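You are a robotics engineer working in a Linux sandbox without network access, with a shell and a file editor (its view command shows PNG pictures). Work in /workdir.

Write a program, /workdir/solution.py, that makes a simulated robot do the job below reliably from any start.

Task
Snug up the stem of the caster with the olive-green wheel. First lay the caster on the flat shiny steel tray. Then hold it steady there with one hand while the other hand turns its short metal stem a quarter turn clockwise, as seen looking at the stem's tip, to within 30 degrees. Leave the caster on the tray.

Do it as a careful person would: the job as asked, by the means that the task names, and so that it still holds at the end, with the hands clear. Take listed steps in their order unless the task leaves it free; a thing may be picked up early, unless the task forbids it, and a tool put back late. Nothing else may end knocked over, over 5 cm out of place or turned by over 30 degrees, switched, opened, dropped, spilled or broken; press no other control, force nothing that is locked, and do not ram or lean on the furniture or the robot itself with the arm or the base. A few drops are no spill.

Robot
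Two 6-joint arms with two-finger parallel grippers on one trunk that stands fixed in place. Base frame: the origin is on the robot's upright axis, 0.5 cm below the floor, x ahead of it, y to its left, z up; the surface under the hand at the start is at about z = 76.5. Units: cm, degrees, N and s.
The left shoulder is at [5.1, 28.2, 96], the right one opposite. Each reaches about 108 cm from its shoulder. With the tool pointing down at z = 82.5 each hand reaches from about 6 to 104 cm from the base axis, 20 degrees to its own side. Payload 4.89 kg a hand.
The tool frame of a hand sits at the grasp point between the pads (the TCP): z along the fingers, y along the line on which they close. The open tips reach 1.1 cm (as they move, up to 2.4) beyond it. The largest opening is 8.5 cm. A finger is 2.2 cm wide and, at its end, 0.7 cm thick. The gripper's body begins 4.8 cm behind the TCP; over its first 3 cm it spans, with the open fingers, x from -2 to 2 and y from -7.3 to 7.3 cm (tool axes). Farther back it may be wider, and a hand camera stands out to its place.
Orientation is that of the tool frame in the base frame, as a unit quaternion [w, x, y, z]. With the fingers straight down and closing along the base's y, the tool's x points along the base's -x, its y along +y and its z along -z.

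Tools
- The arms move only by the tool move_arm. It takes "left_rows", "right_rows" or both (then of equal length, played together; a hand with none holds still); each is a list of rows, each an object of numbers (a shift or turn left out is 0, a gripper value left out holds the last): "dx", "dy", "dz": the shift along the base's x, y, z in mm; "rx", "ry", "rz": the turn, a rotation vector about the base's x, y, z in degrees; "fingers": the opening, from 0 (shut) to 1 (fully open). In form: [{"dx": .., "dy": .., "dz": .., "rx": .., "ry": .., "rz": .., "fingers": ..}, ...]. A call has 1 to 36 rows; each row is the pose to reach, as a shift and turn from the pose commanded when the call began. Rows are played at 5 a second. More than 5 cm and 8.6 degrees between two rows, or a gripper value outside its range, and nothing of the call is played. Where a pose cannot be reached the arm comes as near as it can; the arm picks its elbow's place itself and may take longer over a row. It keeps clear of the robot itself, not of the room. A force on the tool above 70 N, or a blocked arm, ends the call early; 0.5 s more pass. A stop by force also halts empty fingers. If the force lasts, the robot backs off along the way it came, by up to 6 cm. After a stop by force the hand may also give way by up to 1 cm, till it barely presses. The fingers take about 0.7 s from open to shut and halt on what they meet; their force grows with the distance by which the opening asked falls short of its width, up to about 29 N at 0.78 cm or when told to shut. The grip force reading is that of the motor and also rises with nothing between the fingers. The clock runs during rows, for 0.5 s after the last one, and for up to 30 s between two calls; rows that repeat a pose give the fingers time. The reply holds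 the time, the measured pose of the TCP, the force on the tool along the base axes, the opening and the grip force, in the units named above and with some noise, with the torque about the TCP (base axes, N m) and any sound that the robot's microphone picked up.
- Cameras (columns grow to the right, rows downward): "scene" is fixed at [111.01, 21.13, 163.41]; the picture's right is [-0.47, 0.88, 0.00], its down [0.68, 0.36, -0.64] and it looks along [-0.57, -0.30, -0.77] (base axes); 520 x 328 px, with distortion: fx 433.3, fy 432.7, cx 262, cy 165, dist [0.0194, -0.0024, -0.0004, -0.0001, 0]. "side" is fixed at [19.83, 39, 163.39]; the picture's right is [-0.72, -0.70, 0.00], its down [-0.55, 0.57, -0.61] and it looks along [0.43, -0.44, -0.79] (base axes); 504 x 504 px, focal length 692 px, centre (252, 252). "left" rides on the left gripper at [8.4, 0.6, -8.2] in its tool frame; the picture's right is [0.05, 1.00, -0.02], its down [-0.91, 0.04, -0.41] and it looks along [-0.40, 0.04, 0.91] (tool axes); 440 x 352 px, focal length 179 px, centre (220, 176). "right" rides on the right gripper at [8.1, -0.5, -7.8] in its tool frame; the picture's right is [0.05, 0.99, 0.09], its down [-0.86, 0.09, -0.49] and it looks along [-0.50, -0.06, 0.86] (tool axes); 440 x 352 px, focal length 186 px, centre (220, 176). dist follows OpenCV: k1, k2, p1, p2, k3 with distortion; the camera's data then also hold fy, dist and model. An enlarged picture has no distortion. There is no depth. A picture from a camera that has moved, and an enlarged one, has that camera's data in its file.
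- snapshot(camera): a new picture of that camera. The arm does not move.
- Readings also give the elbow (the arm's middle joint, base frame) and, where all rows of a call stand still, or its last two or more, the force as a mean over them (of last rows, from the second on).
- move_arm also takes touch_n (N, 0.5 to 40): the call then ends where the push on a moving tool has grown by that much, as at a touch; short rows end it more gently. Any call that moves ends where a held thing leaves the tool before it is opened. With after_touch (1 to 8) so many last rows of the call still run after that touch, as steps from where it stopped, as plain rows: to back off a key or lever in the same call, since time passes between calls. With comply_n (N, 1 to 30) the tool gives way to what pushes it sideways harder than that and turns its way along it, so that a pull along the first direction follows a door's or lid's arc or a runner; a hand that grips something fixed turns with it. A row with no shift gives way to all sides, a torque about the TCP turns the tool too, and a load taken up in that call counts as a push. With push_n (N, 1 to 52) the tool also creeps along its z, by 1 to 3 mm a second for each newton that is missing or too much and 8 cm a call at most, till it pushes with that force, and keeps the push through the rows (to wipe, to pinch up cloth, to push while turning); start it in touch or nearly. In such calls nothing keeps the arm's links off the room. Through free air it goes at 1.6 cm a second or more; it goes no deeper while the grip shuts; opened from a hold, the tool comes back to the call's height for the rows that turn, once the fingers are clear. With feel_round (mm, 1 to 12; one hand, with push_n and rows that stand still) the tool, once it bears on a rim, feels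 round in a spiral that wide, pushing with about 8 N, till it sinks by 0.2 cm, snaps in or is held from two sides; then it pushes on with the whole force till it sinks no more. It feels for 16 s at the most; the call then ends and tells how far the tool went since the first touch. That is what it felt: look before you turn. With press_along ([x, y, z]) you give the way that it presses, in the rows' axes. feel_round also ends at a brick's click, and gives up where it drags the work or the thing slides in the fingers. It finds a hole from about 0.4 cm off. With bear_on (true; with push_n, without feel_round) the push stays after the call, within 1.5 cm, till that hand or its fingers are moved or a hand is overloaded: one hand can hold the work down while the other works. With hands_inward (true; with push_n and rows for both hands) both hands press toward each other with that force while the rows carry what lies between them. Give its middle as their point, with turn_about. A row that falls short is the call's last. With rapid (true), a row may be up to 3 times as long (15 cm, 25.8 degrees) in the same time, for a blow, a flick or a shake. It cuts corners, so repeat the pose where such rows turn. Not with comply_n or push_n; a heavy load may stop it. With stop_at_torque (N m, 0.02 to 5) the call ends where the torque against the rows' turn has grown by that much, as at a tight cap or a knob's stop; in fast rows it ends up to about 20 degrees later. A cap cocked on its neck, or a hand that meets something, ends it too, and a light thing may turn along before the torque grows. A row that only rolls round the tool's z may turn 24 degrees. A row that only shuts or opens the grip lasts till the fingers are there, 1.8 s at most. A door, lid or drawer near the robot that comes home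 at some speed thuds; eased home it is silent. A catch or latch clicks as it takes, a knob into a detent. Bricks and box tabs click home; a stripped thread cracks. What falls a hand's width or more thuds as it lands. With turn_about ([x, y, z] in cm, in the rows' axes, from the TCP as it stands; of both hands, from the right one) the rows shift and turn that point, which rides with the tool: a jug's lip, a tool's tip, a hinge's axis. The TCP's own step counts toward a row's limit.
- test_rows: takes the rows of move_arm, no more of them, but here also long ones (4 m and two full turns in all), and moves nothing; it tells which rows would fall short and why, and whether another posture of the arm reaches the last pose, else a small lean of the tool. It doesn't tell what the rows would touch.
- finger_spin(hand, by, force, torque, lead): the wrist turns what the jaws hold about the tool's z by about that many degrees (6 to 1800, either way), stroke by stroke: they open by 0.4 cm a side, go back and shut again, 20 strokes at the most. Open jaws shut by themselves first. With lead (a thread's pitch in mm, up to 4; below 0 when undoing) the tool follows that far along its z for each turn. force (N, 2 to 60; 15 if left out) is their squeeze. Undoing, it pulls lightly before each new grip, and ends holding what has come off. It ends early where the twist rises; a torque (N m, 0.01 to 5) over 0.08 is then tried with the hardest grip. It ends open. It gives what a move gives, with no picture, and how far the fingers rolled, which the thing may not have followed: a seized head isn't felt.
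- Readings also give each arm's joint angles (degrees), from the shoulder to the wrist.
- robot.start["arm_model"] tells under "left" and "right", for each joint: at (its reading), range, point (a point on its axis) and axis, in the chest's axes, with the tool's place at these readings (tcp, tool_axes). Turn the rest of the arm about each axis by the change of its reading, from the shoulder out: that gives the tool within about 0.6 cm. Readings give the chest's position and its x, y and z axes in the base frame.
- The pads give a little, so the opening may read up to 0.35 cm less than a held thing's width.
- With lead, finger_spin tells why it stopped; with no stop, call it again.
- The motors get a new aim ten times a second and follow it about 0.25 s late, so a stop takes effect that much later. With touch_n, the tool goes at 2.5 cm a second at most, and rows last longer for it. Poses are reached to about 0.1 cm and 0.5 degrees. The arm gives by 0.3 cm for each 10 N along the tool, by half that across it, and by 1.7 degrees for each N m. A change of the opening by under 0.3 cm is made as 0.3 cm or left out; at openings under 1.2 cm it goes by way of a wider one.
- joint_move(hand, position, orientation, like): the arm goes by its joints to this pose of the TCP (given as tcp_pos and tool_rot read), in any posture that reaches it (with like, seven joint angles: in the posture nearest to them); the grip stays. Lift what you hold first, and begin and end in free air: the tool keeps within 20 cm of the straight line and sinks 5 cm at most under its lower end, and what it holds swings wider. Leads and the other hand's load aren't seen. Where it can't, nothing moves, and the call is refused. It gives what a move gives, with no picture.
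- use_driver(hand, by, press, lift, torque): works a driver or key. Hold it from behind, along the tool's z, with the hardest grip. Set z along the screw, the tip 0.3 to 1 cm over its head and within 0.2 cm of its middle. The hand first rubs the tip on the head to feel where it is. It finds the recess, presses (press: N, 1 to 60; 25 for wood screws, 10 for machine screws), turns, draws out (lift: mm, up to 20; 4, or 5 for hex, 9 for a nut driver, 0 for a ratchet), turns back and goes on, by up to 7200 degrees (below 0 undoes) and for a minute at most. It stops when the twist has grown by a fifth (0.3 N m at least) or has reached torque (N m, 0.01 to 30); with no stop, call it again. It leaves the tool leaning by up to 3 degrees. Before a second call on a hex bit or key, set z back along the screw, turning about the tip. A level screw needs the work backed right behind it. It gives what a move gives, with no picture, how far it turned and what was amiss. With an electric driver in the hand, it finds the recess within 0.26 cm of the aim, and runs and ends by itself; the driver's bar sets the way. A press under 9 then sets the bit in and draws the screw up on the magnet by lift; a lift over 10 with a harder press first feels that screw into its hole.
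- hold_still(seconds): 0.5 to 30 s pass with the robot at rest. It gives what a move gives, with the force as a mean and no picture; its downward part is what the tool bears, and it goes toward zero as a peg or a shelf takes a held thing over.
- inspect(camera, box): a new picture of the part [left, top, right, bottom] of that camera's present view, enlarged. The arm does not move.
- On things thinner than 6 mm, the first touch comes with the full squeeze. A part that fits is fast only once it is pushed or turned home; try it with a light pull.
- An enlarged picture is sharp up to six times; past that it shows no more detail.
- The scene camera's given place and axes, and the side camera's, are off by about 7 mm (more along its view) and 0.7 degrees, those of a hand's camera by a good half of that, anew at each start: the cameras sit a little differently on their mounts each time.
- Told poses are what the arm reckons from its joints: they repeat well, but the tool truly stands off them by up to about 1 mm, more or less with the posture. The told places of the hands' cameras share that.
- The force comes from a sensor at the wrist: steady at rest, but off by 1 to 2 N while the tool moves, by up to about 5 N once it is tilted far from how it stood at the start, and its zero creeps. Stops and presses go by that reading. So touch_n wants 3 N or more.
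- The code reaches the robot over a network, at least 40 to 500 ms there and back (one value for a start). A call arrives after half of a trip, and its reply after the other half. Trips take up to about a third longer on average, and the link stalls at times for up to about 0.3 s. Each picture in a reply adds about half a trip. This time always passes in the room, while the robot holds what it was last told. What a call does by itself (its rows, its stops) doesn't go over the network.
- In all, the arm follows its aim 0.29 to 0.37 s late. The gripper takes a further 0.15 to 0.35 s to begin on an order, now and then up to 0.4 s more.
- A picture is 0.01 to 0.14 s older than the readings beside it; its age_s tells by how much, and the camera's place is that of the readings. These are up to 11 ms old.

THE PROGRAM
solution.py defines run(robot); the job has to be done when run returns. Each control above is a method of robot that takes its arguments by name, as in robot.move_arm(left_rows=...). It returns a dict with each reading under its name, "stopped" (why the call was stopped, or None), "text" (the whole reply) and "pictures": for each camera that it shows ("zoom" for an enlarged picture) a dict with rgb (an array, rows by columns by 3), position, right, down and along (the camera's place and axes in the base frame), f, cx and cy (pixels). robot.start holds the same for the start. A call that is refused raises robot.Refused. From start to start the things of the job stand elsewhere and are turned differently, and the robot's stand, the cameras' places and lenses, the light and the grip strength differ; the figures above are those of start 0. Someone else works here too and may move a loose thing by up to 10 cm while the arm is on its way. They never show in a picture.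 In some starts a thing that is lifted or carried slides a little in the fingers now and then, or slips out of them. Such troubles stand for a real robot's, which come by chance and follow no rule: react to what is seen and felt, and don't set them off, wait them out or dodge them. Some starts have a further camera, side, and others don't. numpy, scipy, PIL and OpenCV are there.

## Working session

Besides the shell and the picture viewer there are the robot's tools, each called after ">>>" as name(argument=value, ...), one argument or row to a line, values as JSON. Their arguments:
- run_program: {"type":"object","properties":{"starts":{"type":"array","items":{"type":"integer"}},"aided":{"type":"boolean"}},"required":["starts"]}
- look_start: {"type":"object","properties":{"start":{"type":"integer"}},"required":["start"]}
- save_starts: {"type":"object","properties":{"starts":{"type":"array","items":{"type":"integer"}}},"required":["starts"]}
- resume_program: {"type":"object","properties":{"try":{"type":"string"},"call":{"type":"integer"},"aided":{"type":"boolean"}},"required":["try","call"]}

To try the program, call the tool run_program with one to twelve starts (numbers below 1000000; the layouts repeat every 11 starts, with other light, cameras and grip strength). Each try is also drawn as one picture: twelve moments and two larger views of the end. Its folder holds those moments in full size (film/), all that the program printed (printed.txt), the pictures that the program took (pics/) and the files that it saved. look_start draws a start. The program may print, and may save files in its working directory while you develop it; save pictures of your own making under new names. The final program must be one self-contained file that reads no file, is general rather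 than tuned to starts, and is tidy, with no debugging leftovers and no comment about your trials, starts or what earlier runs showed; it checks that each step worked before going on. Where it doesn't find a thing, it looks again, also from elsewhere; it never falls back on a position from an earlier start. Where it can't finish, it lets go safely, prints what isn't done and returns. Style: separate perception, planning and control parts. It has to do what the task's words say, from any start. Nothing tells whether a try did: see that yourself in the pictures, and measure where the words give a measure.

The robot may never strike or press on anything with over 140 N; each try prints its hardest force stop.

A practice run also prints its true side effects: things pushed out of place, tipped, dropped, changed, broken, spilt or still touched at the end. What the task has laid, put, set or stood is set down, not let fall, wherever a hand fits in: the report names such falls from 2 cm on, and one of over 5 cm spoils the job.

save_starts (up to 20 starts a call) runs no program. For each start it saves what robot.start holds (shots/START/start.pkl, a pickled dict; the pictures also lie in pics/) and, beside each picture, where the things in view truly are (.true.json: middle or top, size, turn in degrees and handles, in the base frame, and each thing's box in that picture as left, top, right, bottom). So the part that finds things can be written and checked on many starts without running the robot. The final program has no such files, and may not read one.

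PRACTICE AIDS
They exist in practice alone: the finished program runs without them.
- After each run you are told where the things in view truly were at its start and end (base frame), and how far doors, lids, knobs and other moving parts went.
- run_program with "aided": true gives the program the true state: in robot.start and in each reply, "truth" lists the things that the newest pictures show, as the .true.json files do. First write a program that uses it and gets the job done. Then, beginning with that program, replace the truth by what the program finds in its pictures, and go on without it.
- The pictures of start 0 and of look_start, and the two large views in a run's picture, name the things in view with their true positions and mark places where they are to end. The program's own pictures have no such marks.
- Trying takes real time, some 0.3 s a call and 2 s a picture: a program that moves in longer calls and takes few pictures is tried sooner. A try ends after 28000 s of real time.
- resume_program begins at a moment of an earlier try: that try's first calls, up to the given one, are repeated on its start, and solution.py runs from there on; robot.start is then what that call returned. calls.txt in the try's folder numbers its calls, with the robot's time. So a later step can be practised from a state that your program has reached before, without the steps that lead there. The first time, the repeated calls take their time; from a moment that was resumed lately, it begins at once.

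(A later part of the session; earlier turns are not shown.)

>>> run_program(
  starts=[2,12],
  aided=true,
)

```text
start 2: the program ran to its end; ended at 398 s after 177 calls; force stops 0; side effects: none; picture: runs/010_start2/film.png
truly, at the start (base frame, cm): swivel caster middle [44.2, 4.7, 78.7], turned 14.0 degrees; steel tray inside top [68.0, -4.3, 75.9], turned -64.0 degrees; caster stem middle [41.9, 10.7, 78.7], turned to 0.0 degrees (shut 0.0, open 360.0); agitator cap bag middle [47.3, -29.1, 76.3], turned -123.0 degrees; fifty cent push bar middle [68.4, -28.8, 77.6], slid to -0.0 (shut 0.0, open 5.8); caster wheel middle [47.4, 1.8, 78.7], turned to -0.0 degrees (shut 0.0, open 360.0); fifty cent coin slide middle [72.3, -28.9, 78.9], turned -91.0 degrees; agitator cap bag middle [51.9, -40.1, 76.2], turned -86.0 degrees; sale box middle [63.4, 52.4, 81.7], turned -86.0 degrees; steel tray middle [68.0, -4.3, 76.3], turned -64.0 degrees; seventy-five cent push bar middle [70.5, -40.1, 77.6], slid to -0.0 (shut 0.0, open 5.8); seventy-five cent coin slide middle [74.3, -39.8, 78.9], turned -85.0 degrees; agitator cap bag middle [51.5, -47.7, 76.6], turned -99.0 degrees
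truly, at the end (base frame, cm): swivel caster middle [70.5, -4.1, 78.9], turned 90.0 degrees; steel tray inside top [68.0, -4.2, 75.9], turned -64.0 degrees; caster stem middle [64.1, -4.9, 78.9], turned to -94.2 degrees (shut 0.0, open 360.0); agitator cap bag middle [51.9, -40.1, 76.2], turned -86.0 degrees; agitator cap bag middle [51.5, -47.7, 76.6], turned -99.0 degrees; agitator cap bag middle [47.3, -29.1, 76.3], turned -123.0 degrees; sale box middle [63.4, 52.4, 81.7], turned -86.0 degrees; microfibre cloth middle [31.3, 47.0, 76.0], its own corners [[19.7, 56.4, 76.0], [21.7, 36.0, 76.0], [42.2, 38.0, 76.0], [40.2, 58.3, 76.1]], 100% lying open; clutch spring bag middle [66.6, -54.3, 76.7], turned -86.0 degrees; seventy-five cent push bar middle [70.5, -40.1, 77.6], slid to -0.0 (shut 0.0, open 5.8); fifty cent push bar middle [68.4, -28.8, 77.6], slid to -0.0 (shut 0.0, open 5.8)
truly, parts that move: caster stem turns from 0 (shut) to 360 (open) degrees: 0 at the start, -94.2 to 0 on the way, -94.2 at the end; fifty cent push bar slides from 0 (shut) to 58 (open) mm: -0 at the start, -0 to -0 on the way, -0 at the end; caster wheel turns from 0 (shut) to 360 (open) degrees: -0 at the start, -0 to 28.2 on the way, 21.3 at the end; seventy-five cent push bar slides from 0 (shut) to 58 (open) mm: -0 at the start, -0 to -0 on the way, -0 at the end
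Done: the caster lies on the tray, its stem turned 94 degrees clockwise.

start 12: the program ran to its end; ended at 692 s after 305 calls; force stops 0; side effects: none; picture: runs/010_start12/film.png
truly, at the start (base frame, cm): swivel caster middle [45.0, 9.2, 78.0], turned -8.0 degrees; steel tray inside top [65.7, 16.7, 75.2], turned -20.0 degrees; caster stem middle [45.2, 15.7, 78.0], turned to 0.0 degrees (shut 0.0, open 360.0); sale box middle [66.2, 54.7, 81.0], turned -85.0 degrees; caster wheel middle [46.9, 5.3, 78.0], turned to -0.0 degrees (shut 0.0, open 360.0); microfibre cloth middle [34.1, 51.2, 75.3], its own corners [[22.6, 60.8, 75.3], [24.3, 40.4, 75.3], [44.8, 41.9, 75.3], [43.2, 62.3, 75.4]], 100% lying open; agitator cap bag middle [49.8, -24.6, 75.6], turned -115.0 degrees; fifty cent push bar middle [69.5, -24.6, 76.9], slid to -0.0 (shut 0.0, open 5.8); fifty cent coin slide middle [73.3, -24.9, 78.2], turned -95.0 degrees; agitator cap bag middle [53.1, -36.3, 75.6], turned -87.0 degrees; steel tray middle [65.7, 16.7, 75.6], turned -20.0 degrees; seventy-five cent push bar middle [71.6, -36.7, 76.9], slid to -0.0 (shut 0.0, open 5.8); seventy-five cent coin slide middle [75.5, -36.4, 78.2], turned -86.0 degrees
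truly, at the end (base frame, cm): swivel caster middle [66.6, 16.0, 78.2], turned 132.0 degrees; steel tray inside top [65.7, 16.7, 75.2], turned -20.0 degrees; caster stem middle [62.3, 11.1, 78.2], turned to -89.9 degrees (shut 0.0, open 360.0); agitator cap bag middle [47.8, -44.5, 75.9], turned -82.0 degrees; agitator cap bag middle [53.1, -36.3, 75.6], turned -87.0 degrees; microfibre cloth middle [34.1, 51.2, 75.3], its own corners [[22.6, 60.8, 75.3], [24.3, 40.4, 75.3], [44.8, 41.9, 75.3], [43.2, 62.3, 75.4]], 100% lying open; agitator cap bag middle [49.8, -24.6, 75.6], turned -115.0 degrees; sale box middle [66.2, 54.7, 81.0], turned -85.0 degrees; clutch spring bag middle [67.5, -50.8, 76.0], turned -87.0 degrees
truly, parts that move: caster stem turns from 0 (shut) to 360 (open) degrees: 0 at the start, -89.9 to 0.8 on the way, -89.9 at the end; caster wheel turns from 0 (shut) to 360 (open) degrees: -0 at the start, -7.3 to 1.1 on the way, 1 at the end; fifty cent push bar slides from 0 (shut) to 58 (open) mm: -0 at the start, -0 to -0 on the way, -0 at the end; seventy-five cent push bar slides from 0 (shut) to 58 (open) mm: -0 at the start, -0 to -0 on the way, -0 at the end; pump pulley turns from 0 (shut) to 360 (open) degrees: 0 at the start, 0 to 0 on the way, 0 at the end
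Done: the caster lies on the tray, its stem turned 90 degrees clockwise.
```

```bash
cd /workdir && ls runs | tail -20 && wc -l src/*.py && cat runs/010_start12/trace.txt | cut -c1-200 | head -400
```

```text
003_start0
004_start0
005_start0
005_start13
006_start0
006_start13
007_start11
007_start19
008_start0
009_start10
009_start12
009_start14
009_start16
009_start18
009_start2
009_start4
009_start6
009_start9
010_start12
010_start2
  194 src/0_geometry.py
  447 src/1_perception.py
  287 src/2_planning.py
  120 src/3_body.py
  189 src/4_scout.py
  253 src/5_job.py
 1490 total
29 t54 spot_caster -> (0.58 <47.5 5.0 78.29 h83 t1>) 
29 t54 spot_caster -> (0.41 <47.2 4.9 77.79 h133 t2 M>) 
29 t54 spot_caster -> (0.15 <46.6 5.9 77.28 h84 t3>) 
29 t54 spot_caster -> None 
29 t54 spot_caster -> (0.56 <47.3 5.9 78.42 h86 t2>) 
29 t54 spot_caster -> (0.60 <47.3 4.4 78.14 h83 t1>) 
29 t54 spot_tray -> (0.68 <66.5 16.5 75.12 h72 t0>) 
29 t54 spot_tray -> (0.58 <66.0 16.5 75.12 h72 t0>) 
29 t54 spot_tray -> None 
29 t54 spot_tray -> (0.55 <65.0 16.5 75.12 h72 t0>) 
29 t54 spot_tray -> (0.38 <65.5 17.5 75.12 h75 t0>) 
29 t54 spot_tray -> (0.33 <66.0 14.5 75.12 h72 t0>) 
29 t54 survey -> None [18s]
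31 t79 spot_caster -> (0.66 <47.3 5.5 78.19 h82 t0>) 
32   measure caster_shape 0.62 (0.82 <47.3 5.5 78.24 h83 t0>) 
34 t86 spot_caster -> (0.53 <47.0 5.2 78.40 h82 t1>) 
35   measure caster_shape 0.62 (0.77 <47.0 5.2 78.44 h82 t0>) 
37 t94 spot_caster -> (0.63 <46.9 5.0 77.92 h83 t2>) 
38   measure caster_shape 0.62 (0.81 <46.8 5.0 78.24 h82 t0>) 
38 t94 mount_error -> (<0.0 -0.3 0.16 h0 t0> <47.0 5.3 78.05 h82 t0>) 
38 t94 measure_bolt -> -1.00 
41 t106 spot_caster -> (0.67 <47.1 4.9 77.94 h82 t0>) 
42   measure caster_shape 0.62 (0.83 <47.1 5.0 77.92 h82 t0>) 
44 t114 spot_caster -> (0.60 <47.0 5.3 77.53 h83 t0>) 
45   measure caster_shape 0.62 (0.80 <46.9 5.3 77.63 h82 t0>) 
47 t121 spot_caster -> (0.70 <46.8 5.6 77.88 h82 t1>) 
48   measure caster_shape 0.62 (0.85 <46.8 5.6 77.86 h82 t0>) 
48 t121 mount_error -> (<-0.0 0.3 -0.11 h0 t0> <47.0 5.3 78.04 h82 t0>) 
48 t121 measure_bolt -> -1.00 
50   measure tray_shape 0.4 (0.87 <65.8 16.7 74.95 h70 t0>) 
50 t128 examine_tray -> None 
50 t128 lies_on -> False 
50 t128 _stance_on_tray -> None 
50 t128 _seat -> (left <67.0 20.3 78.15 h-134 t0>) [11s]
53 t152 spot_caster -> (0.70 <47.0 5.3 77.96 h82 t1>) 
54   measure caster_shape 0.62 (0.78 <47.0 5.3 77.95 h82 t1>) 
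56   measure caster_shape 0.58 (0.71 <46.9 5.2 77.97 h83 t1>) 
58 t165 fingers left -> 5.68 
60 t169 _load -> 8.60 
61   measure caster_shape 0.58 (0.73 <47.0 5.2 81.11 h82 t1>) 
61 t169 take -> True 
62 t173 FOLLOW left -> False 
62 t173 carry -> False 
63 t174 _load -> -5.50 
66 t182 let_go -> None 
68 t184 spot_caster -> (0.62 <47.4 6.2 78.01 h64 t1>) 
69   measure caster_shape 0.62 (0.78 <47.4 6.2 78.05 h64 t0>) 
71 t188 spot_caster -> (0.62 <47.4 6.1 77.78 h66 t3>) 
72   measure caster_shape 0.62 (0.78 <47.4 6.1 78.04 h64 t0>) 
72 t188 measure_bolt -> -3.00 
74   measure tray_shape 0.4 (0.83 <65.8 16.7 74.95 h70 t0>) 
74 t195 examine_tray -> None 
74 t195 lies_on -> False 
74 t195 _stance_on_tray -> None 
74 t195 _seat -> (left <67.1 20.3 78.15 h-134 t0>) [10s]
77 t213 spot_caster -> (0.64 <47.4 6.1 77.96 h64 t1>) 
78   measure caster_shape 0.62 (0.78 <47.4 6.1 77.95 h64 t1>) 
80   measure caster_shape 0.58 (0.73 <47.4 6.1 77.97 h64 t0>) 
82 t226 fingers left -> 5.68 
84 t231 _load -> 5.90 
85   measure caster_shape 0.58 (0.48 <47.5 6.1 78.22 h66 t8>) LOW
85 t231 take -> True 
86 t236 FOLLOW left -> False 
86 t236 carry -> False 
87 t237 _load -> 4.40 
88 t239 FOLLOW left -> False 
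89 t241 _load -> 4.10 
90 t243 FOLLOW left -> False 
91 t244 _load -> 4.40 
92 t247 FOLLOW left -> False 
93 t248 _load -> 4.10 
94 t250 FOLLOW left -> False 
95 t252 _load -> 3.80 
96 t254 FOLLOW left -> False 
97 t255 _load -> 3.70 
98 t258 FOLLOW left -> False 
99 t259 _load -> 3.80 
100 t261 FOLLOW left -> False 
101 t262 _load -> 3.90 
102 t265 FOLLOW left -> False 
103 t266 _load -> 3.60 
104 t268 FOLLOW left -> False 
105 t270 _load -> 3.90 
106 t272 FOLLOW left -> False 
107 t274 _load -> 4.00 
108 t276 FOLLOW left -> False 
109 t277 _load -> 3.80 
110 t280 FOLLOW left -> False 
111 t281 _load -> 3.80 
112 t283 FOLLOW left -> False 
113 t284 _load -> 4.10 
114 t287 FOLLOW left -> False 
115 t288 _load -> 4.10 
116 t290 FOLLOW left -> False 
117 t292 _load -> 3.70 
118 t294 FOLLOW left -> False 
119 t295 _load -> 4.20 
120 t298 FOLLOW left -> False 
121 t299 _load -> 4.50 
122 t301 FOLLOW left -> False 
123 t303 _load -> 3.90 
124 t305 FOLLOW left -> False 
125 t306 _load -> 4.50 
126 t309 FOLLOW left -> False 
127 t310 _load -> 4.30 
128 t312 FOLLOW left -> False 
129 t314 _load -> 3.80 
130 t316 FOLLOW left -> False 
131 t317 _load -> 4.30 
132 t320 FOLLOW left -> False 
133 t321 _load -> 4.10 
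134 t323 FOLLOW left -> False 
135 t324 _load -> 4.30 
136 t327 FOLLOW left -> False 
137 t328 _load -> 4.50 
138 t330 FOLLOW left -> False 
139 t332 _load -> 4.00 
140 t334 FOLLOW left -> False 
141 t336 _load -> 4.10 
142 t338 FOLLOW left -> False 
143 t339 _load -> 4.60 
144 t341 FOLLOW left -> False 
145 t343 _load -> 3.70 
146 t345 FOLLOW left -> False 
147 t346 _load -> 4.40 
148 t349 FOLLOW left -> False 
149 t350 _load -> 4.00 
150 t352 FOLLOW left -> False 
151 t354 _load -> 4.10 
152 t356 FOLLOW left -> False 
153 t357 _load -> 4.60 
154 t360 FOLLOW left -> False 
155 t361 _load -> 4.20 
156 t363 FOLLOW left -> False 
157 t365 _load -> 4.00 
158 t367 FOLLOW left -> False 
159 t368 _load -> 3.70 
160 t371 FOLLOW left -> False 
161 t372 _load -> 4.10 
162 t374 FOLLOW left -> False 
163 t376 _load -> 3.70 
164 t378 FOLLOW left -> False 
165 t379 _load -> 4.30 
166 t382 FOLLOW left -> False 
167 t383 _load -> 4.00 
168 t385 FOLLOW left -> False 
169 t387 _load -> 4.40 
170 t389 FOLLOW left -> False 
171 t390 _load -> 3.70 
172 t392 FOLLOW left -> False 
173 t394 _load -> 4.20 
174 t396 FOLLOW left -> False 
175 t397 _load -> 4.40 
176 t400 FOLLOW left -> False 
177 t401 _load -> 4.20 
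178 t403 FOLLOW left -> False 
179 t405 _load -> 4.20 
180 t407 FOLLOW left -> False 
181 t408 _load -> 3.30 
182 t411 FOLLOW left -> False 
183 t412 _load -> 4.20 
184 t414 FOLLOW left -> False 
185 t416 _load -> 4.30 
186 t418 FOLLOW left -> False 
187 t419 _load -> 4.50 
188 t422 FOLLOW left -> False 
189 t423 _load -> 4.30 
190 t425 FOLLOW left -> False 
191 t427 _load -> 4.10 
192 t429 FOLLOW left -> False 
193 t430 _load -> 3.70 
194 t433 FOLLOW left -> False 
195 t434 _load -> 3.60 
196 t436 FOLLOW left -> False 
197 t438 _load -> 3.80 
198 t440 FOLLOW left -> False 
199 t442 _load -> 3.20 
200 t444 FOLLOW left -> False 
201 t445 _load -> 4.20 
202 t448 FOLLOW left -> False 
203 t449 _load -> 4.20 
204 t451 FOLLOW left -> False 
205 t453 _load -> 4.30 
206 t455 FOLLOW left -> False 
209 t461 let_go -> None 
211 t464 spot_caster -> (0.66 <48.3 8.0 77.50 h32 t5>) 
212   measure caster_shape 0.62 (0.79 <48.3 8.0 77.51 h32 t5>) 
214 t469 spot_caster -> (0.65 <48.3 8.0 77.51 h32 t5>) 
215   measure caster_shape 0.62 (0.78 <48.3 8.0 77.49 h32 t5>) 
215 t469 measure_bolt -> 0.00 
217   measure tray_shape 0.4 (0.83 <65.8 16.7 74.96 h70 t0>) 
217 t474 examine_tray -> None 
217 t474 lies_on -> False 
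217 t474 _stance_on_tray -> None 
217 t474 _seat -> (left <67.1 20.3 78.16 h-134 t0>) [10s]
220 t491 spot_caster -> (0.65 <48.2 8.0 77.42 h33 t5>) 
221   measure caster_shape 0.62 (0.80 <48.2 8.0 77.40 h32 t5>) 
223   measure caster_shape 0.58 (0.76 <48.2 8.0 77.40 h33 t5>) 
225 t502 fingers left -> 5.68 
227 t507 _load -> 8.90 
228   measure caster_shape 0.58 (0.75 <48.2 8.0 80.85 h33 t5>) 
228 t507 take -> True 
230 t514 _load -> 8.50 
231   measure caster_shape 0.58 (0.76 <50.5 11.8 81.04 h-9 t1>) 
233 t520 _load -> 8.90 
234   measure caster_shape 0.58 (0.77 <54.9 15.8 80.88 h-51 t0>) 
236 t527 _load -> 8.60 
237   measure caster_shape 0.58 (0.78 <60.4 18.7 79.12 h-92 t11>) 
239 t533 _load -> 9.00 
240   measure caster_shape 0.58 (0.80 <67.1 20.3 80.97 h-134 t0>) 
240 t533 carry -> True 
241   measure tray_shape 0.4 (0.72 <65.7 16.6 75.00 h70 t0>) 
243 t539 _load -> 9.30 
244   measure caster_shape 0.58 (0.80 <67.0 20.3 79.67 h-133 t0>) 
246 t544 _load -> 8.40 
247   measure caster_shape 0.58 (0.80 <67.1 20.3 78.44 h-134 t0>) 
247 t544 set_down -> None 
248 t546 _load -> 8.40 
250 t550 _load -> 8.90 
252 t553 _load -> 3.70 
254 t557 _load -> -2.70 
257 t564 let_go -> None 
259 t567 spot_caster -> (0.62 <67.1 20.3 78.14 h-134 t1>) 
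260   measure caster_shape 0.62 (0.79 <67.1 20.3 78.22 h-134 t1>) 
260 t567 measure_bolt -> -2.00 
262   measure tray_shape 0.4 (0.79 <65.8 16.7 74.94 h70 t0>) 
262 t575 examine_tray -> None 
262 t575 lies_on -> True 
262 t575 _stance_on_tray -> (left 10 right 40 (-30 32) 3.50 0.08) 
265 t584 spot_caster -> (0.67 <67.1 20.3 78.17 h-133 t1>) 
266   measure caster_shape 0.62 (0.80 <67.1 20.3 78.18 h-134 t0>) 
267 t588 fingers left -> 5.48 
269 t595 FOLLOW left -> False 
270 t598 fingers left -> 3.53 
270 t598 hold -> True 
273   measure caster_shape 0.45 (0.67 <67.7 20.2 78.23 h-138 t0>) 
273 t605 measure_bolt -> -1.00 
273 t605 sight_stem right -> True 
275 t610 fingers right -> 5.51 
277 t616 fingers right -> 4.36 
279 t625 fingers right -> 5.28 
280 t627 _stroke -> None 
283   measure caster_shape 0.45 (0.67 <67.7 20.3 78.23 h-138 t0>) 
283 t632 measure_bolt -> 44.00 
283 t632 sight_stem right -> True 
285 t638 fingers right -> 3.40 
287 t644 fingers right -> 2.01 
289 t652 fingers right -> 2.97 
290 t654 _stroke -> None 
293   measure caster_shape 0.45 (0.68 <67.7 20.3 78.20 h-138 t0>) 
293 t659 measure_bolt -> 89.00 
293 t659 sight_stem right -> True 
293 t659 turn_stem -> True 
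296 t670 fingers left -> 5.48 
298 t675 release -> None 
300 t677 spot_caster -> (0.61 <67.6 20.2 78.17 h-138 t1>) 
301   measure caster_shape 0.62 (0.78 <67.6 20.2 78.23 h-138 t1>) 
303   measure tray_shape 0.4 (0.77 <65.8 16.7 74.93 h70 t0>) 
303 t685 examine_tray -> None 
303 t685 lies_on -> True 
Done: the caster lies on the tray, its stem turned 90 degrees clockwise.
```

```bash
cd /workdir && cat src/5_job.py
```

```text
# =============================================================================
# Control: the job, step by step
# =============================================================================

class Carrier:
    """A hand that takes the caster by its crown, carries it and sets it down."""

    def __init__(self, body, scout, side):
        self.body, self.scout, self.side = body, scout, side
        self.unloaded, self.grip = 0.0, None

    def _load(self):
        return self.unloaded - self.body.force(self.side)[2]

    def _has_crown(self):
        return abs(self.body.gap(self.side) - CROWN_WIDTH) < 0.4

    def _note_grip(self):
        self.grip = inv(self.scout.caster) @ self.body.pose(self.side)

    def _still_carried(self):
        """Feel whether the caster hangs in the fingers, and see how."""
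        if self._load() < 4 or not self._has_crown():
            return False
        self.scout.sight_carried(self.side, self.grip)
        self._note_grip()
        return True

    def take(self):
        """Grip the caster where it is believed to lie and lift it a little; False if that fails."""
        body, scout, side = self.body, self.scout, self.side
        scout.park(other_hand(side))
        scout.travel(side, shift(z=HOVER) @ carry_grip(scout.caster))
        if not scout.sight_caster(side, tolerance=1.0):
            return False
        expected = scout.caster
        if not body.go(side, carry_grip(expected), GENTLE, touch_n=6):
            return False
        seen = measure_carried(body.view(side), expected, body.pose(side))
        if seen is None or apart(seen, expected, FORK_OUTLINE) > 1.0:
            return False
        self.unloaded = body.force(side)[2]
        body.fingers(side, 0)
        if not self._has_crown():
            return False
        self._note_grip()
        height = place(expected, CASTER_MIDDLE)[2] - AXLE_HEIGHT - scout.table
        body.nudge(side, max(CARRY_LIFT + 0.4 - height, 2.0) * UP)
        return self._still_carried()

    def carry(self, seat):
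        """Bring the caster low over the table to above the seat; False if it slips out or meets something."""
        planner = self.scout.planner
        for leg in legs_of(planner.carry_path(self.side, self.scout.caster, seat)):
            poses = [self.body.pose(self.side)] + planner.carrying(self.side, leg, self.grip)
            if not (self.body.follow(self.side, poses, STEADY, touch_n=6) and self._still_carried()):
                return False
        return True

    def set_down(self, seat):
        """Lower the caster, level, onto the seat."""
        for height in (1.5, 0.3):
            pose, = self.scout.planner.carrying(self.side, [shift(z=height) @ seat], self.grip)
            if not (self.body.go(self.side, pose, GENTLE, touch_n=5) and self._still_carried()):
                break

    def let_go(self):
        """Lower what the hand bears till its weight is taken, then open and rise."""
        body, side = self.body, self.side
        for _ in range(60):
            if self.grip is None or self._load() < 2.5:
                break
            height = place(body.pose(side) @ inv(self.grip), FORK_OUTLINE)[:, 2].min() - AXLE_HEIGHT - self.scout.table
            body.nudge(side, -max(height - 1.5, 0.2) * UP, CREEPING, touch_n=15)
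        self.grip = None
        if body.gap(side) < CROWN_WIDTH + 1:
            body.fingers(side, CROWN_WIDTH + 1.8)
        body.rise(side, self.scout.table + AXLE_HEIGHT + HOVER + 1)
        body.fingers(side, FULL_OPENING)


class Job:
    """The steps of the job, each checked before the next."""

    def __init__(self, robot):
        self.body = Body(robot)
        self.scout = Scout(self.body)
        self.carrier, self.first_bolt, self.goal = None, None, None
        self.to_do = ["the caster is not laid on the tray", "the stem is not turned a quarter turn"]

    def do(self):
        self.look_around()
        for _ in range(3):
            stance = self.lay_on_tray()
            self.to_do = self.to_do[-1:]
            turned = self.hold(stance) and self.turn_stem(stance)
            self.release(stance)
            self.scout.examine_caster(stance.holder)
            self.scout.examine_tray()
            if turned and lies_on(self.scout.caster, self.scout.tray):
                self.to_do = []
                self.scout.park(*HANDS)
                return
        raise Unfinished("the stem would not turn as it should")

    def look_around(self):
        self.scout.survey()
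        for side in HANDS:
            self.scout.calibrate(side)
        if self.scout.bolt is None:
            raise Unfinished("the bolt through the stem could not be made out")
        self.first_bolt = self.scout.bolt
        self.scout.examine_tray()

    def _swings(self):
        bolt = self.scout.bolt
        return swings_for(bolt, turn_goal(self.first_bolt, bolt) if self.goal is None else self.goal)

    def _stance_on_tray(self):
        """How the hands can work on the caster as it lies, or None if it has to be laid anew."""
        if not lies_on(self.scout.caster, self.scout.tray):
            return None
        stance = self.scout.planner.stance(self.scout.caster, self._swings())
        return stance if stance.margin > LEAST_MARGIN else None

    def _seat(self, carriers):
        plan = self.scout.planner.seat(self.scout.caster, self.scout.tray, self._swings(), carriers)
        if plan is None:
            raise Unfinished("no place on the tray is in reach of both hands")
        return plan

    def lay_on_tray(self):
        """Get the caster to lie on the tray where both hands can work on it, and give their stance."""
        for _ in range(8):
            stance = self._stance_on_tray()
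            if stance:
                return stance
            side, seat = self._seat(HANDS)
            self.carrier = Carrier(self.body, self.scout, side)
            lifted = self.carrier.take()
            if lifted:
                self._deliver(seat)
            self.carrier.let_go()
            self.carrier = None
            self.scout.read_bolt([self.scout.examine_caster(side)], self.scout.bolt)
            if lifted:
                self.scout.examine_tray()
        raise Unfinished("the caster could not be got onto the tray")

    def _deliver(self, seat):
        """Carry the caster to its seat and lower it, while the free hand watches that the tray stays there."""
        side = self.carrier.side
        for _ in range(3):
            if not self.carrier.carry(seat):
                return
            planned = min(seat_margins(seat, self.scout.tray))
            self.scout.sight_tray(other_hand(side), self.scout.tray)
            if min(seat_margins(seat, self.scout.tray)) > planned - 0.8:
                self.carrier.set_down(seat)
                return
            _, seat = self._seat([side])

    def _holds(self, side):
        return abs(self.body.gap(side) - LEG_WIDTH) < 0.5

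    def hold(self, stance):
        """Grip the fork's leg, bearing lightly on the wheel; False if that fails."""
        body, scout, side = self.body, self.scout, stance.holder
        scout.park(stance.turner)
        scout.travel(side, shift(z=HOVER) @ hold_grip(scout.caster, stance.hold_lean))
        if not scout.sight_caster(side, tolerance=1.0):
            return False
        body.fingers(side, LEG_WIDTH + 2)
        if not body.go(side, shift(z=1.0) @ hold_grip(scout.caster, stance.hold_lean), GENTLE, touch_n=4):
            return False
        body.nudge(side, -1.3 * UP, CREEPING, touch_n=3)
        body.fingers(side, 0)
        return self._holds(side)

    def _read_stem(self, stance, near):
        """Look at the stem with the turning hand, from one side after another till it shows clearly."""
        for swing in (0, *stance.swing):
            self.scout.travel(stance.turner, stem_grip(self.scout.caster, stance.turn_lean, swing, HOVER))
            self.body.fingers(stance.turner, 7.0)
            if self.scout.sight_stem(stance.turner, near):
                return True
        return False

    def turn_stem(self, stance):
        """Turn the stem stroke by stroke, reading its bolt after each; False if it is not at the goal."""
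        scout = self.scout
        if not self._read_stem(stance, scout.bolt):
            return False
        if self.goal is None:
            self.goal = turn_goal(self.first_bolt, scout.bolt)
        for _ in range(6):
            stroke = next_stroke(scout.bolt, self.goal, stance.swing)
            if abs(self.goal - scout.bolt) < abs(self.goal - stroke.bolt) + 7 or not self._holds(stance.holder):
                break
            self._stroke(stance, stroke)
            if not self._read_stem(stance, (scout.bolt + stroke.bolt) / 2):
                return False
        return abs(self.goal - scout.bolt) < 12

    def _stroke(self, stance, stroke):
        """Go in, shut, swing if the fingers have what was meant, open and back out."""
        body, side = self.body, stance.turner

        def grip(swing, back=0.0):
            return stem_grip(self.scout.caster, stance.turn_lean, swing, back)

        if not body.go(side, grip(stroke.start, 4.0)):
            return
        body.fingers(side, stroke.opening)
        if body.go(side, grip(stroke.start), GENTLE, touch_n=5):
            if abs(body.fingers(side, 0) - stroke.width) < 0.5:
                body.follow(side, [grip(swing) for swing in np.linspace(stroke.start, stroke.end, 20)],
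                            GENTLE, touch_n=25)
            body.fingers(side, body.gap(side) + 0.9)
        body.nudge(side, -4.0 * body.pose(side)[:3, 2], STEADY)

    def release(self, stance):
        """Take the turning hand away, then ease off the wheel and let the fork go."""
        self.scout.park(stance.turner)
        self.body.nudge(stance.holder, 0.15 * UP)
        self.body.fingers(stance.holder, max(self.body.gap(stance.holder), LEG_WIDTH + 2))
        self.body.rise(stance.holder, self.scout.table + 2 * AXLE_HEIGHT + HOVER)
        self.body.fingers(stance.holder, FULL_OPENING)

    def stand_down(self):
        """Set down what is carried, open both hands and draw them back."""
        if self.carrier:
            self.carrier.let_go()
        for side in sorted(HANDS, key=lambda side: self.body.pose(side)[2, 3]):
            if self.body.pose(side)[2, 3] < self.scout.table + 2 * AXLE_HEIGHT + HOVER:
                self.body.fingers(side, self.body.gap(side) + 1.5)
                self.body.nudge(side, -HOVER * self.body.pose(side)[:3, 2], touch_n=15)
        self.scout.park(*HANDS)


def run(robot):
    job = Job(robot)
    try:
        job.do()
        print(f"Done: the caster lies on the tray, its stem turned {job.scout.bolt - job.first_bolt:.0f} degrees clockwise.")
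    except (Unfinished, robot.Refused) as trouble:
        print(f"Not done: {'; '.join(job.to_do) or 'the hands are not drawn back'} ({trouble}).")
        try:
            job.stand_down()
        except (Unfinished, robot.Refused) as trouble:
            print(f"The hands are not fully drawn back ({trouble}).")
```

```bash
cd /workdir && cat src/3_body.py src/4_scout.py
```

```text
# =============================================================================
# Control: the robot's moves and readings
# =============================================================================

class Unfinished(Exception):
    """A step of the job could not be done."""


# The most that a row may shift and turn.
BRISK, STEADY, GENTLE, CREEPING = (4.5, 8.0), (2.5, 6.0), (0.6, 3.0), (0.25, 3.0)
FULL_OPENING = 8.5
ROW_KEYS = ("dx", "dy", "dz", "rx", "ry", "rz")


class Body:
    """The robot's controls in terms of poses, with its latest readings."""

    ROWS_PER_LEG = 19

    def __init__(self, robot):
        self.robot, self.reading = robot, robot.start
        chest = np.array(robot.start["chest position"])
        self.arms = {side: Arm(robot.start["arm_model"][side], chest) for side in HANDS}
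        self.cameras = list(robot.start["pictures"])
        self.corrections = {camera: np.eye(4) for camera in self.cameras}
        self.mounts = {side: inv(self.pose(side)) @ camera_pose(robot.start["pictures"][side]) for side in HANDS}

    def pose(self, side):
        pose = shift(*self.reading[side + "_tcp_pos"])
        pose[:3, :3] = Rotation.from_quat(np.roll(self.reading[side + "_tool_rot"], -1)).as_matrix()
        return pose

    def roll(self, side):
        return self.arms[side].roll(self.pose(side))

    def gap(self, side):
        return self.reading[side + "_finger_gap"]

    def force(self, side):
        """The force on the tool, as a mean at rest."""
        self.reading = self.robot.hold_still(seconds=0.5)
        return np.array(self.reading[side + "_wrist_force"])

    def _balls(self):
        return np.vstack([balls for side in HANDS for balls in (
            self.arms[side].posture(self.pose(side)).balls, finger_balls(self.pose(side), self.gap(side)))])

    def view(self, camera):
        picture = self.robot.snapshot(camera=camera)["pictures"][camera]
        return View(picture, self.corrections[camera], self._balls())

    def close_up(self, camera, points, border):
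        """An enlarged view of these points and so many cm around them."""
        whole = View(self.robot.start["pictures"][camera], np.eye(4), np.empty((0, 4)))
        if camera in HANDS:
            whole.pose = self.pose(camera) @ self.mounts[camera] @ self.corrections[camera]
        around = np.vstack([np.eye(3), -np.eye(3)]) * border
        pixels = np.clip(whole.project((points[:, None] + around).reshape(-1, 3)), 0, whole.size)
        half = whole.size * np.clip((np.ptp(pixels, axis=0) / whole.size).max(), 1 / 6, 1) / 2
        middle = np.clip((pixels.min(axis=0) + pixels.max(axis=0)) / 2, half, whole.size - half)
        box = [int(round(edge)) for edge in (*(middle - half), *(middle + half))]
        picture = self.robot.inspect(camera=camera, box=box)["pictures"]["zoom"]
        return View(picture, self.corrections[camera], self._balls())

    def _play(self, side, rows, **stop):
        self.reading = self.robot.move_arm(**{side + "_rows": rows}, **stop)
        return self.reading["stopped"] is None

    def follow(self, side, path, pace, **stop):
        """Move as the path does from its first pose on, easing in and out; False if stopped on the way."""
        steps = [max(norm(two[:3, 3] - one[:3, 3]) / pace[0], norm(turn_between(one, two)) / pace[1], 1e-6)
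                 for one, two in zip(path, path[1:])]
        marks = np.r_[0, np.cumsum(steps)]

        def at(mark):
            k = min(np.searchsorted(marks, mark, "right"), len(steps)) - 1
            share = (mark - marks[k]) / steps[k]
            pose = rigid(turn=share * turn_between(path[k], path[k + 1])) @ path[k]
            pose[:3, 3] = (1 - share) * path[k][:3, 3] + share * path[k + 1][:3, 3]
            return pose

        ends = np.linspace(0, marks[-1], int(np.ceil(marks[-1] / self.ROWS_PER_LEG)) + 1)
        for first, last in zip(ends, ends[1:]):
            times = np.linspace(0, 1, int(np.ceil(1.5 * (last - first))) + 2)[1:]
            start, rows = at(first), []
            for pose in map(at, first + (last - first) * times ** 2 * (3 - 2 * times)):
                change = np.r_[10 * (pose[:3, 3] - start[:3, 3]), turn_between(start, pose)]
                rows.append(dict(zip(ROW_KEYS, change.tolist())))
            if not self._play(side, rows + rows[-1:] * 2, **stop):
                return False
        return True

    def go(self, side, goal, pace=BRISK, **stop):
        """Move straight to the pose; False if the hand was stopped or fell short of it."""
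        for _ in range(2):
            if not self.follow(side, glide(self.arms[side], self.pose(side), goal), pace, **stop):
                return False
            here = self.pose(side)
            distance, angle = norm(here[:3, 3] - goal[:3, 3]), norm(turn_between(here, goal))
            if distance < 0.2 and angle < 1.0:
                break
        return distance < 0.5 and angle < 3.0

    def nudge(self, side, move, pace=GENTLE, **stop):
        here = self.pose(side)
        return self.follow(side, [here, shift(*move) @ here], pace, **stop)

    def rise(self, side, height):
        """Go straight up to this height, if the hand is lower."""
        if self.pose(side)[2, 3] < height:
            self.nudge(side, (height - self.pose(side)[2, 3]) * UP, STEADY)

    def fingers(self, side, opening):
        """Bring the fingers to this opening and give the gap that they reach."""
        share = float(np.clip(opening / FULL_OPENING, 0, 1))
        if not self._play(side, [{"fingers": share}] * 3):
            self._play(side, [{"fingers": share}] * 3)
        return self.gap(side)


# =============================================================================
# Control: taking the cameras to where they are needed
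# =============================================================================

class Scout:
    """Moves the hands through free air, looks, and keeps what is known of the scene."""

    SURVEY_STATIONS = ((50, 30), (68, 6))
    SEARCH_STATIONS = ((60, 30), (78, 20), (62, 0), (40, 6), (36, 30))

    def __init__(self, body):
        self.body = body
        self.table, self.caster, self.tray, self.bolt = NOMINAL_TABLE, None, None, None
        self.clutter = np.empty((0, 3))
        self.planner = Planner(body.arms, self.table, self.clutter)
        self.tray_leads, self.at_rest = [], set()

    def travel(self, side, goal):
        other = other_hand(side)
        other_arm = self.body.arms[other].posture(self.body.pose(other)).balls
        self.at_rest.discard(side)
        for _ in range(2):
            route = self.planner.route(side, self.body.pose(side), goal, other_arm)
            if all(self.body.go(side, pose) for pose in route):
                return
            self.body.nudge(side, 3 * UP, STEADY)
        raise Unfinished(f"the {side} hand could not get to where it was needed")

    def park(self, *sides):
        target = np.array([68, 0, self.table]) if self.tray is None else self.tray[:3, 3]
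        for side in sides:
            if side not in self.at_rest:
                self.travel(side, parked(side, target))
                self.at_rest.add(side)

    def _look_at(self, side, target, distance, roll, slant):
        """Bring a hand's camera to bear on a point; False if it has no room for that."""
        pose = self.planner.viewpoint(side, self.body.mounts[side], target, distance, roll, slant)
        if pose is not None:
            self.park(other_hand(side))
            self.travel(side, pose)
        return pose is not None

    def _set_table(self, height):
        self.table = height
        self.planner = Planner(self.body.arms, height, self.clutter + height * UP)

    def survey(self):
        """Look the table over from above: its height, what stands on it, and roughly the caster and the tray."""
        self.park(HANDS[1])
        sweeps = []
        for side in HANDS:
            for x, y in self.SURVEY_STATIONS:
                sweeps.append([])
                for ahead, aside in ((0, 0), (6, 0), (0, 6)):
                    self.travel(side, overhead(side, x + ahead, y + aside))
                    sweeps[-1].append(self.body.view(side))
            self.park(side)
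        surfaces = [points for points in map(relief, sweeps) if len(points) > 2000]
        if not surfaces:
            raise Unfinished("the table could not be made out")
        levels = [np.median(points[:, 2]) for points in surfaces]
        table = np.mean(levels)

        views = [sweep[0] for sweep in sweeps]
        views += [self.body.view(camera) for camera in self.body.cameras if camera not in HANDS]
        casters = [seen for seen in (spot_caster(view, table) for view in views) if seen]
        trays = [seen for seen in (spot_tray(view, table) for view in views) if seen]
        self.clutter = standing_about(np.vstack([points - level * UP for points, level in zip(surfaces, levels)]),
                                      [seen.pose for seen in casters])
        self._set_table(table)
        self.tray_leads = [seen.pose for seen in sorted(trays, key=lambda seen: -seen.support)[:3]]
        self.caster = best_of(casters).pose if casters else self._search(spot_caster, "caster")

    def _views_from_elsewhere(self):
        self.park(*HANDS)
        yield from map(self.body.view, self.body.cameras)
        for side in HANDS:
            for station in self.SEARCH_STATIONS:
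                self.travel(side, overhead(side, *station))
                yield self.body.view(side)
            self.park(side)

    def _search(self, spot, name):
        """Look from one place after another till the thing shows plainly; give its rough pose."""
        sightings = []
        for seen in filter(None, (spot(view, self.table) for view in self._views_from_elsewhere())):
            sightings.append(seen)
            if seen.support > 0.48:
                break
        self.park(*HANDS)
        if not sightings:
            raise Unfinished(f"the {name} was not found")
        return best_of(sightings).pose

    def sight_caster(self, side, tolerance):
        """Look for the caster from where the hand stands.

        Gives the close view if the caster is within the tolerance of where it was believed to be.
        """
        expected, seen = self.caster, spot_caster(self.body.view(side), self.table)
        if seen is None:
            return None
        view = self.body.close_up(side, place(seen.pose, CASTER_OUTLINE), 2.5)
        measured = measure_caster(view, seen.pose)
        self.caster = seen.pose if measured is None else measured
        return view if measured is not None and apart(expected, measured, CASTER_OUTLINE) < tolerance else None

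    def examine_caster(self, side, roll=None, slant=0):
        """Measure the caster from near, following it if it lies elsewhere; give the close view."""
        roll = self.body.roll(side) if roll is None else roll
        for change in (0, 0, 40, -40, 100, -100):
            expected = self.caster
            if self._look_at(side, place(expected, CASTER_MIDDLE), 26, roll + change, slant):
                view = self.sight_caster(side, tolerance=5.0)
                if view:
                    return view
            if self.caster is expected:
                self.caster = self._search(spot_caster, "caster")
        raise Unfinished("the caster could not be made out")

    def calibrate(self, side):
        """Learn how the hand's camera sits, and how the bolt stands, by viewing the caster from three sides."""
        for _ in range(3):
            views, casters = [], []
            for roll, slant in ((-80, 0), (0, 45), (80, 0)):
                views.append(self.examine_caster(side, roll, slant))
                casters.append(self.caster)
            solution = mount_error(views, casters)
            if solution:
                error, self.caster = solution
                self.body.corrections[side] = self.body.corrections[side] @ error
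                for view in views:
                    view.pose = view.pose @ error
                self.read_bolt(views, self.bolt or 0.0)
                return
        raise Unfinished(f"the {side} hand's views of the caster did not agree")

    def read_bolt(self, views, near):
        """Take the bolt's angle from these views, within a quarter turn of the given one; False if it is unclear."""
        angle = measure_bolt(views, self.caster)
        if angle is not None:
            self.bolt = near + wrap(angle - near, 180)
        return angle is not None

    def sight_tray(self, side, guess, height_leeway=0.05):
        """Measure the tray from where the hand stands, at the guess or else anywhere in view; False if unseen."""
        def measured_at(pose):
            return measure_tray(self.body.close_up(side, place(pose, TRAY_CORNERS), 3.0), pose, height_leeway)

        tray = measured_at(guess)
        if tray is None:
            seen = spot_tray(self.body.view(side), self.table)
            tray = measured_at(seen.pose) if seen else None
        if tray is not None:
            self.tray = tray
        return tray is not None

    def examine_tray(self):
        """Measure the tray from near, with the nearer hand; the table's height follows from it."""
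        def leads():
            yield from self.tray_leads if self.tray is None else [self.tray] * 2
            yield from [self._search(spot_tray, "tray")] * 2

        for lead, roll in zip(leads(), itertools.cycle((0, 60))):
            sides = sorted(HANDS, key=lambda side: norm(lead[:3, 3] - self.body.pose(side)[:3, 3]))
            side = next((side for side in sides if self._look_at(side, lead[:3, 3], 38, roll, 15)), None)
            if side and self.sight_tray(side, lead, height_leeway=0.6):
                self._set_table(self.tray[2, 3])
                self.at_rest.clear()
                return
        raise Unfinished("the tray could not be made out")

    def sight_stem(self, side, near):
        """Measure the held caster and its bolt from where the turning hand stands; False if either is unclear."""
        view = self.body.close_up(side, place(self.caster, [(9, STEM_Y, 0), (12, STEM_Y, 0)]), 4.0)
        measured = measure_held(view, self.caster)
        if measured is None:
            return False
        self.caster = measured
        return self.read_bolt([view], near)

    def sight_carried(self, side, grip):
        """Measure the caster in the hand, which last had this pose in the caster's frame."""
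        tool = self.body.pose(side)
        measured = measure_carried(self.body.view(side), tool @ inv(grip), tool)
        self.caster = tool @ inv(grip) if measured is None else measured
```

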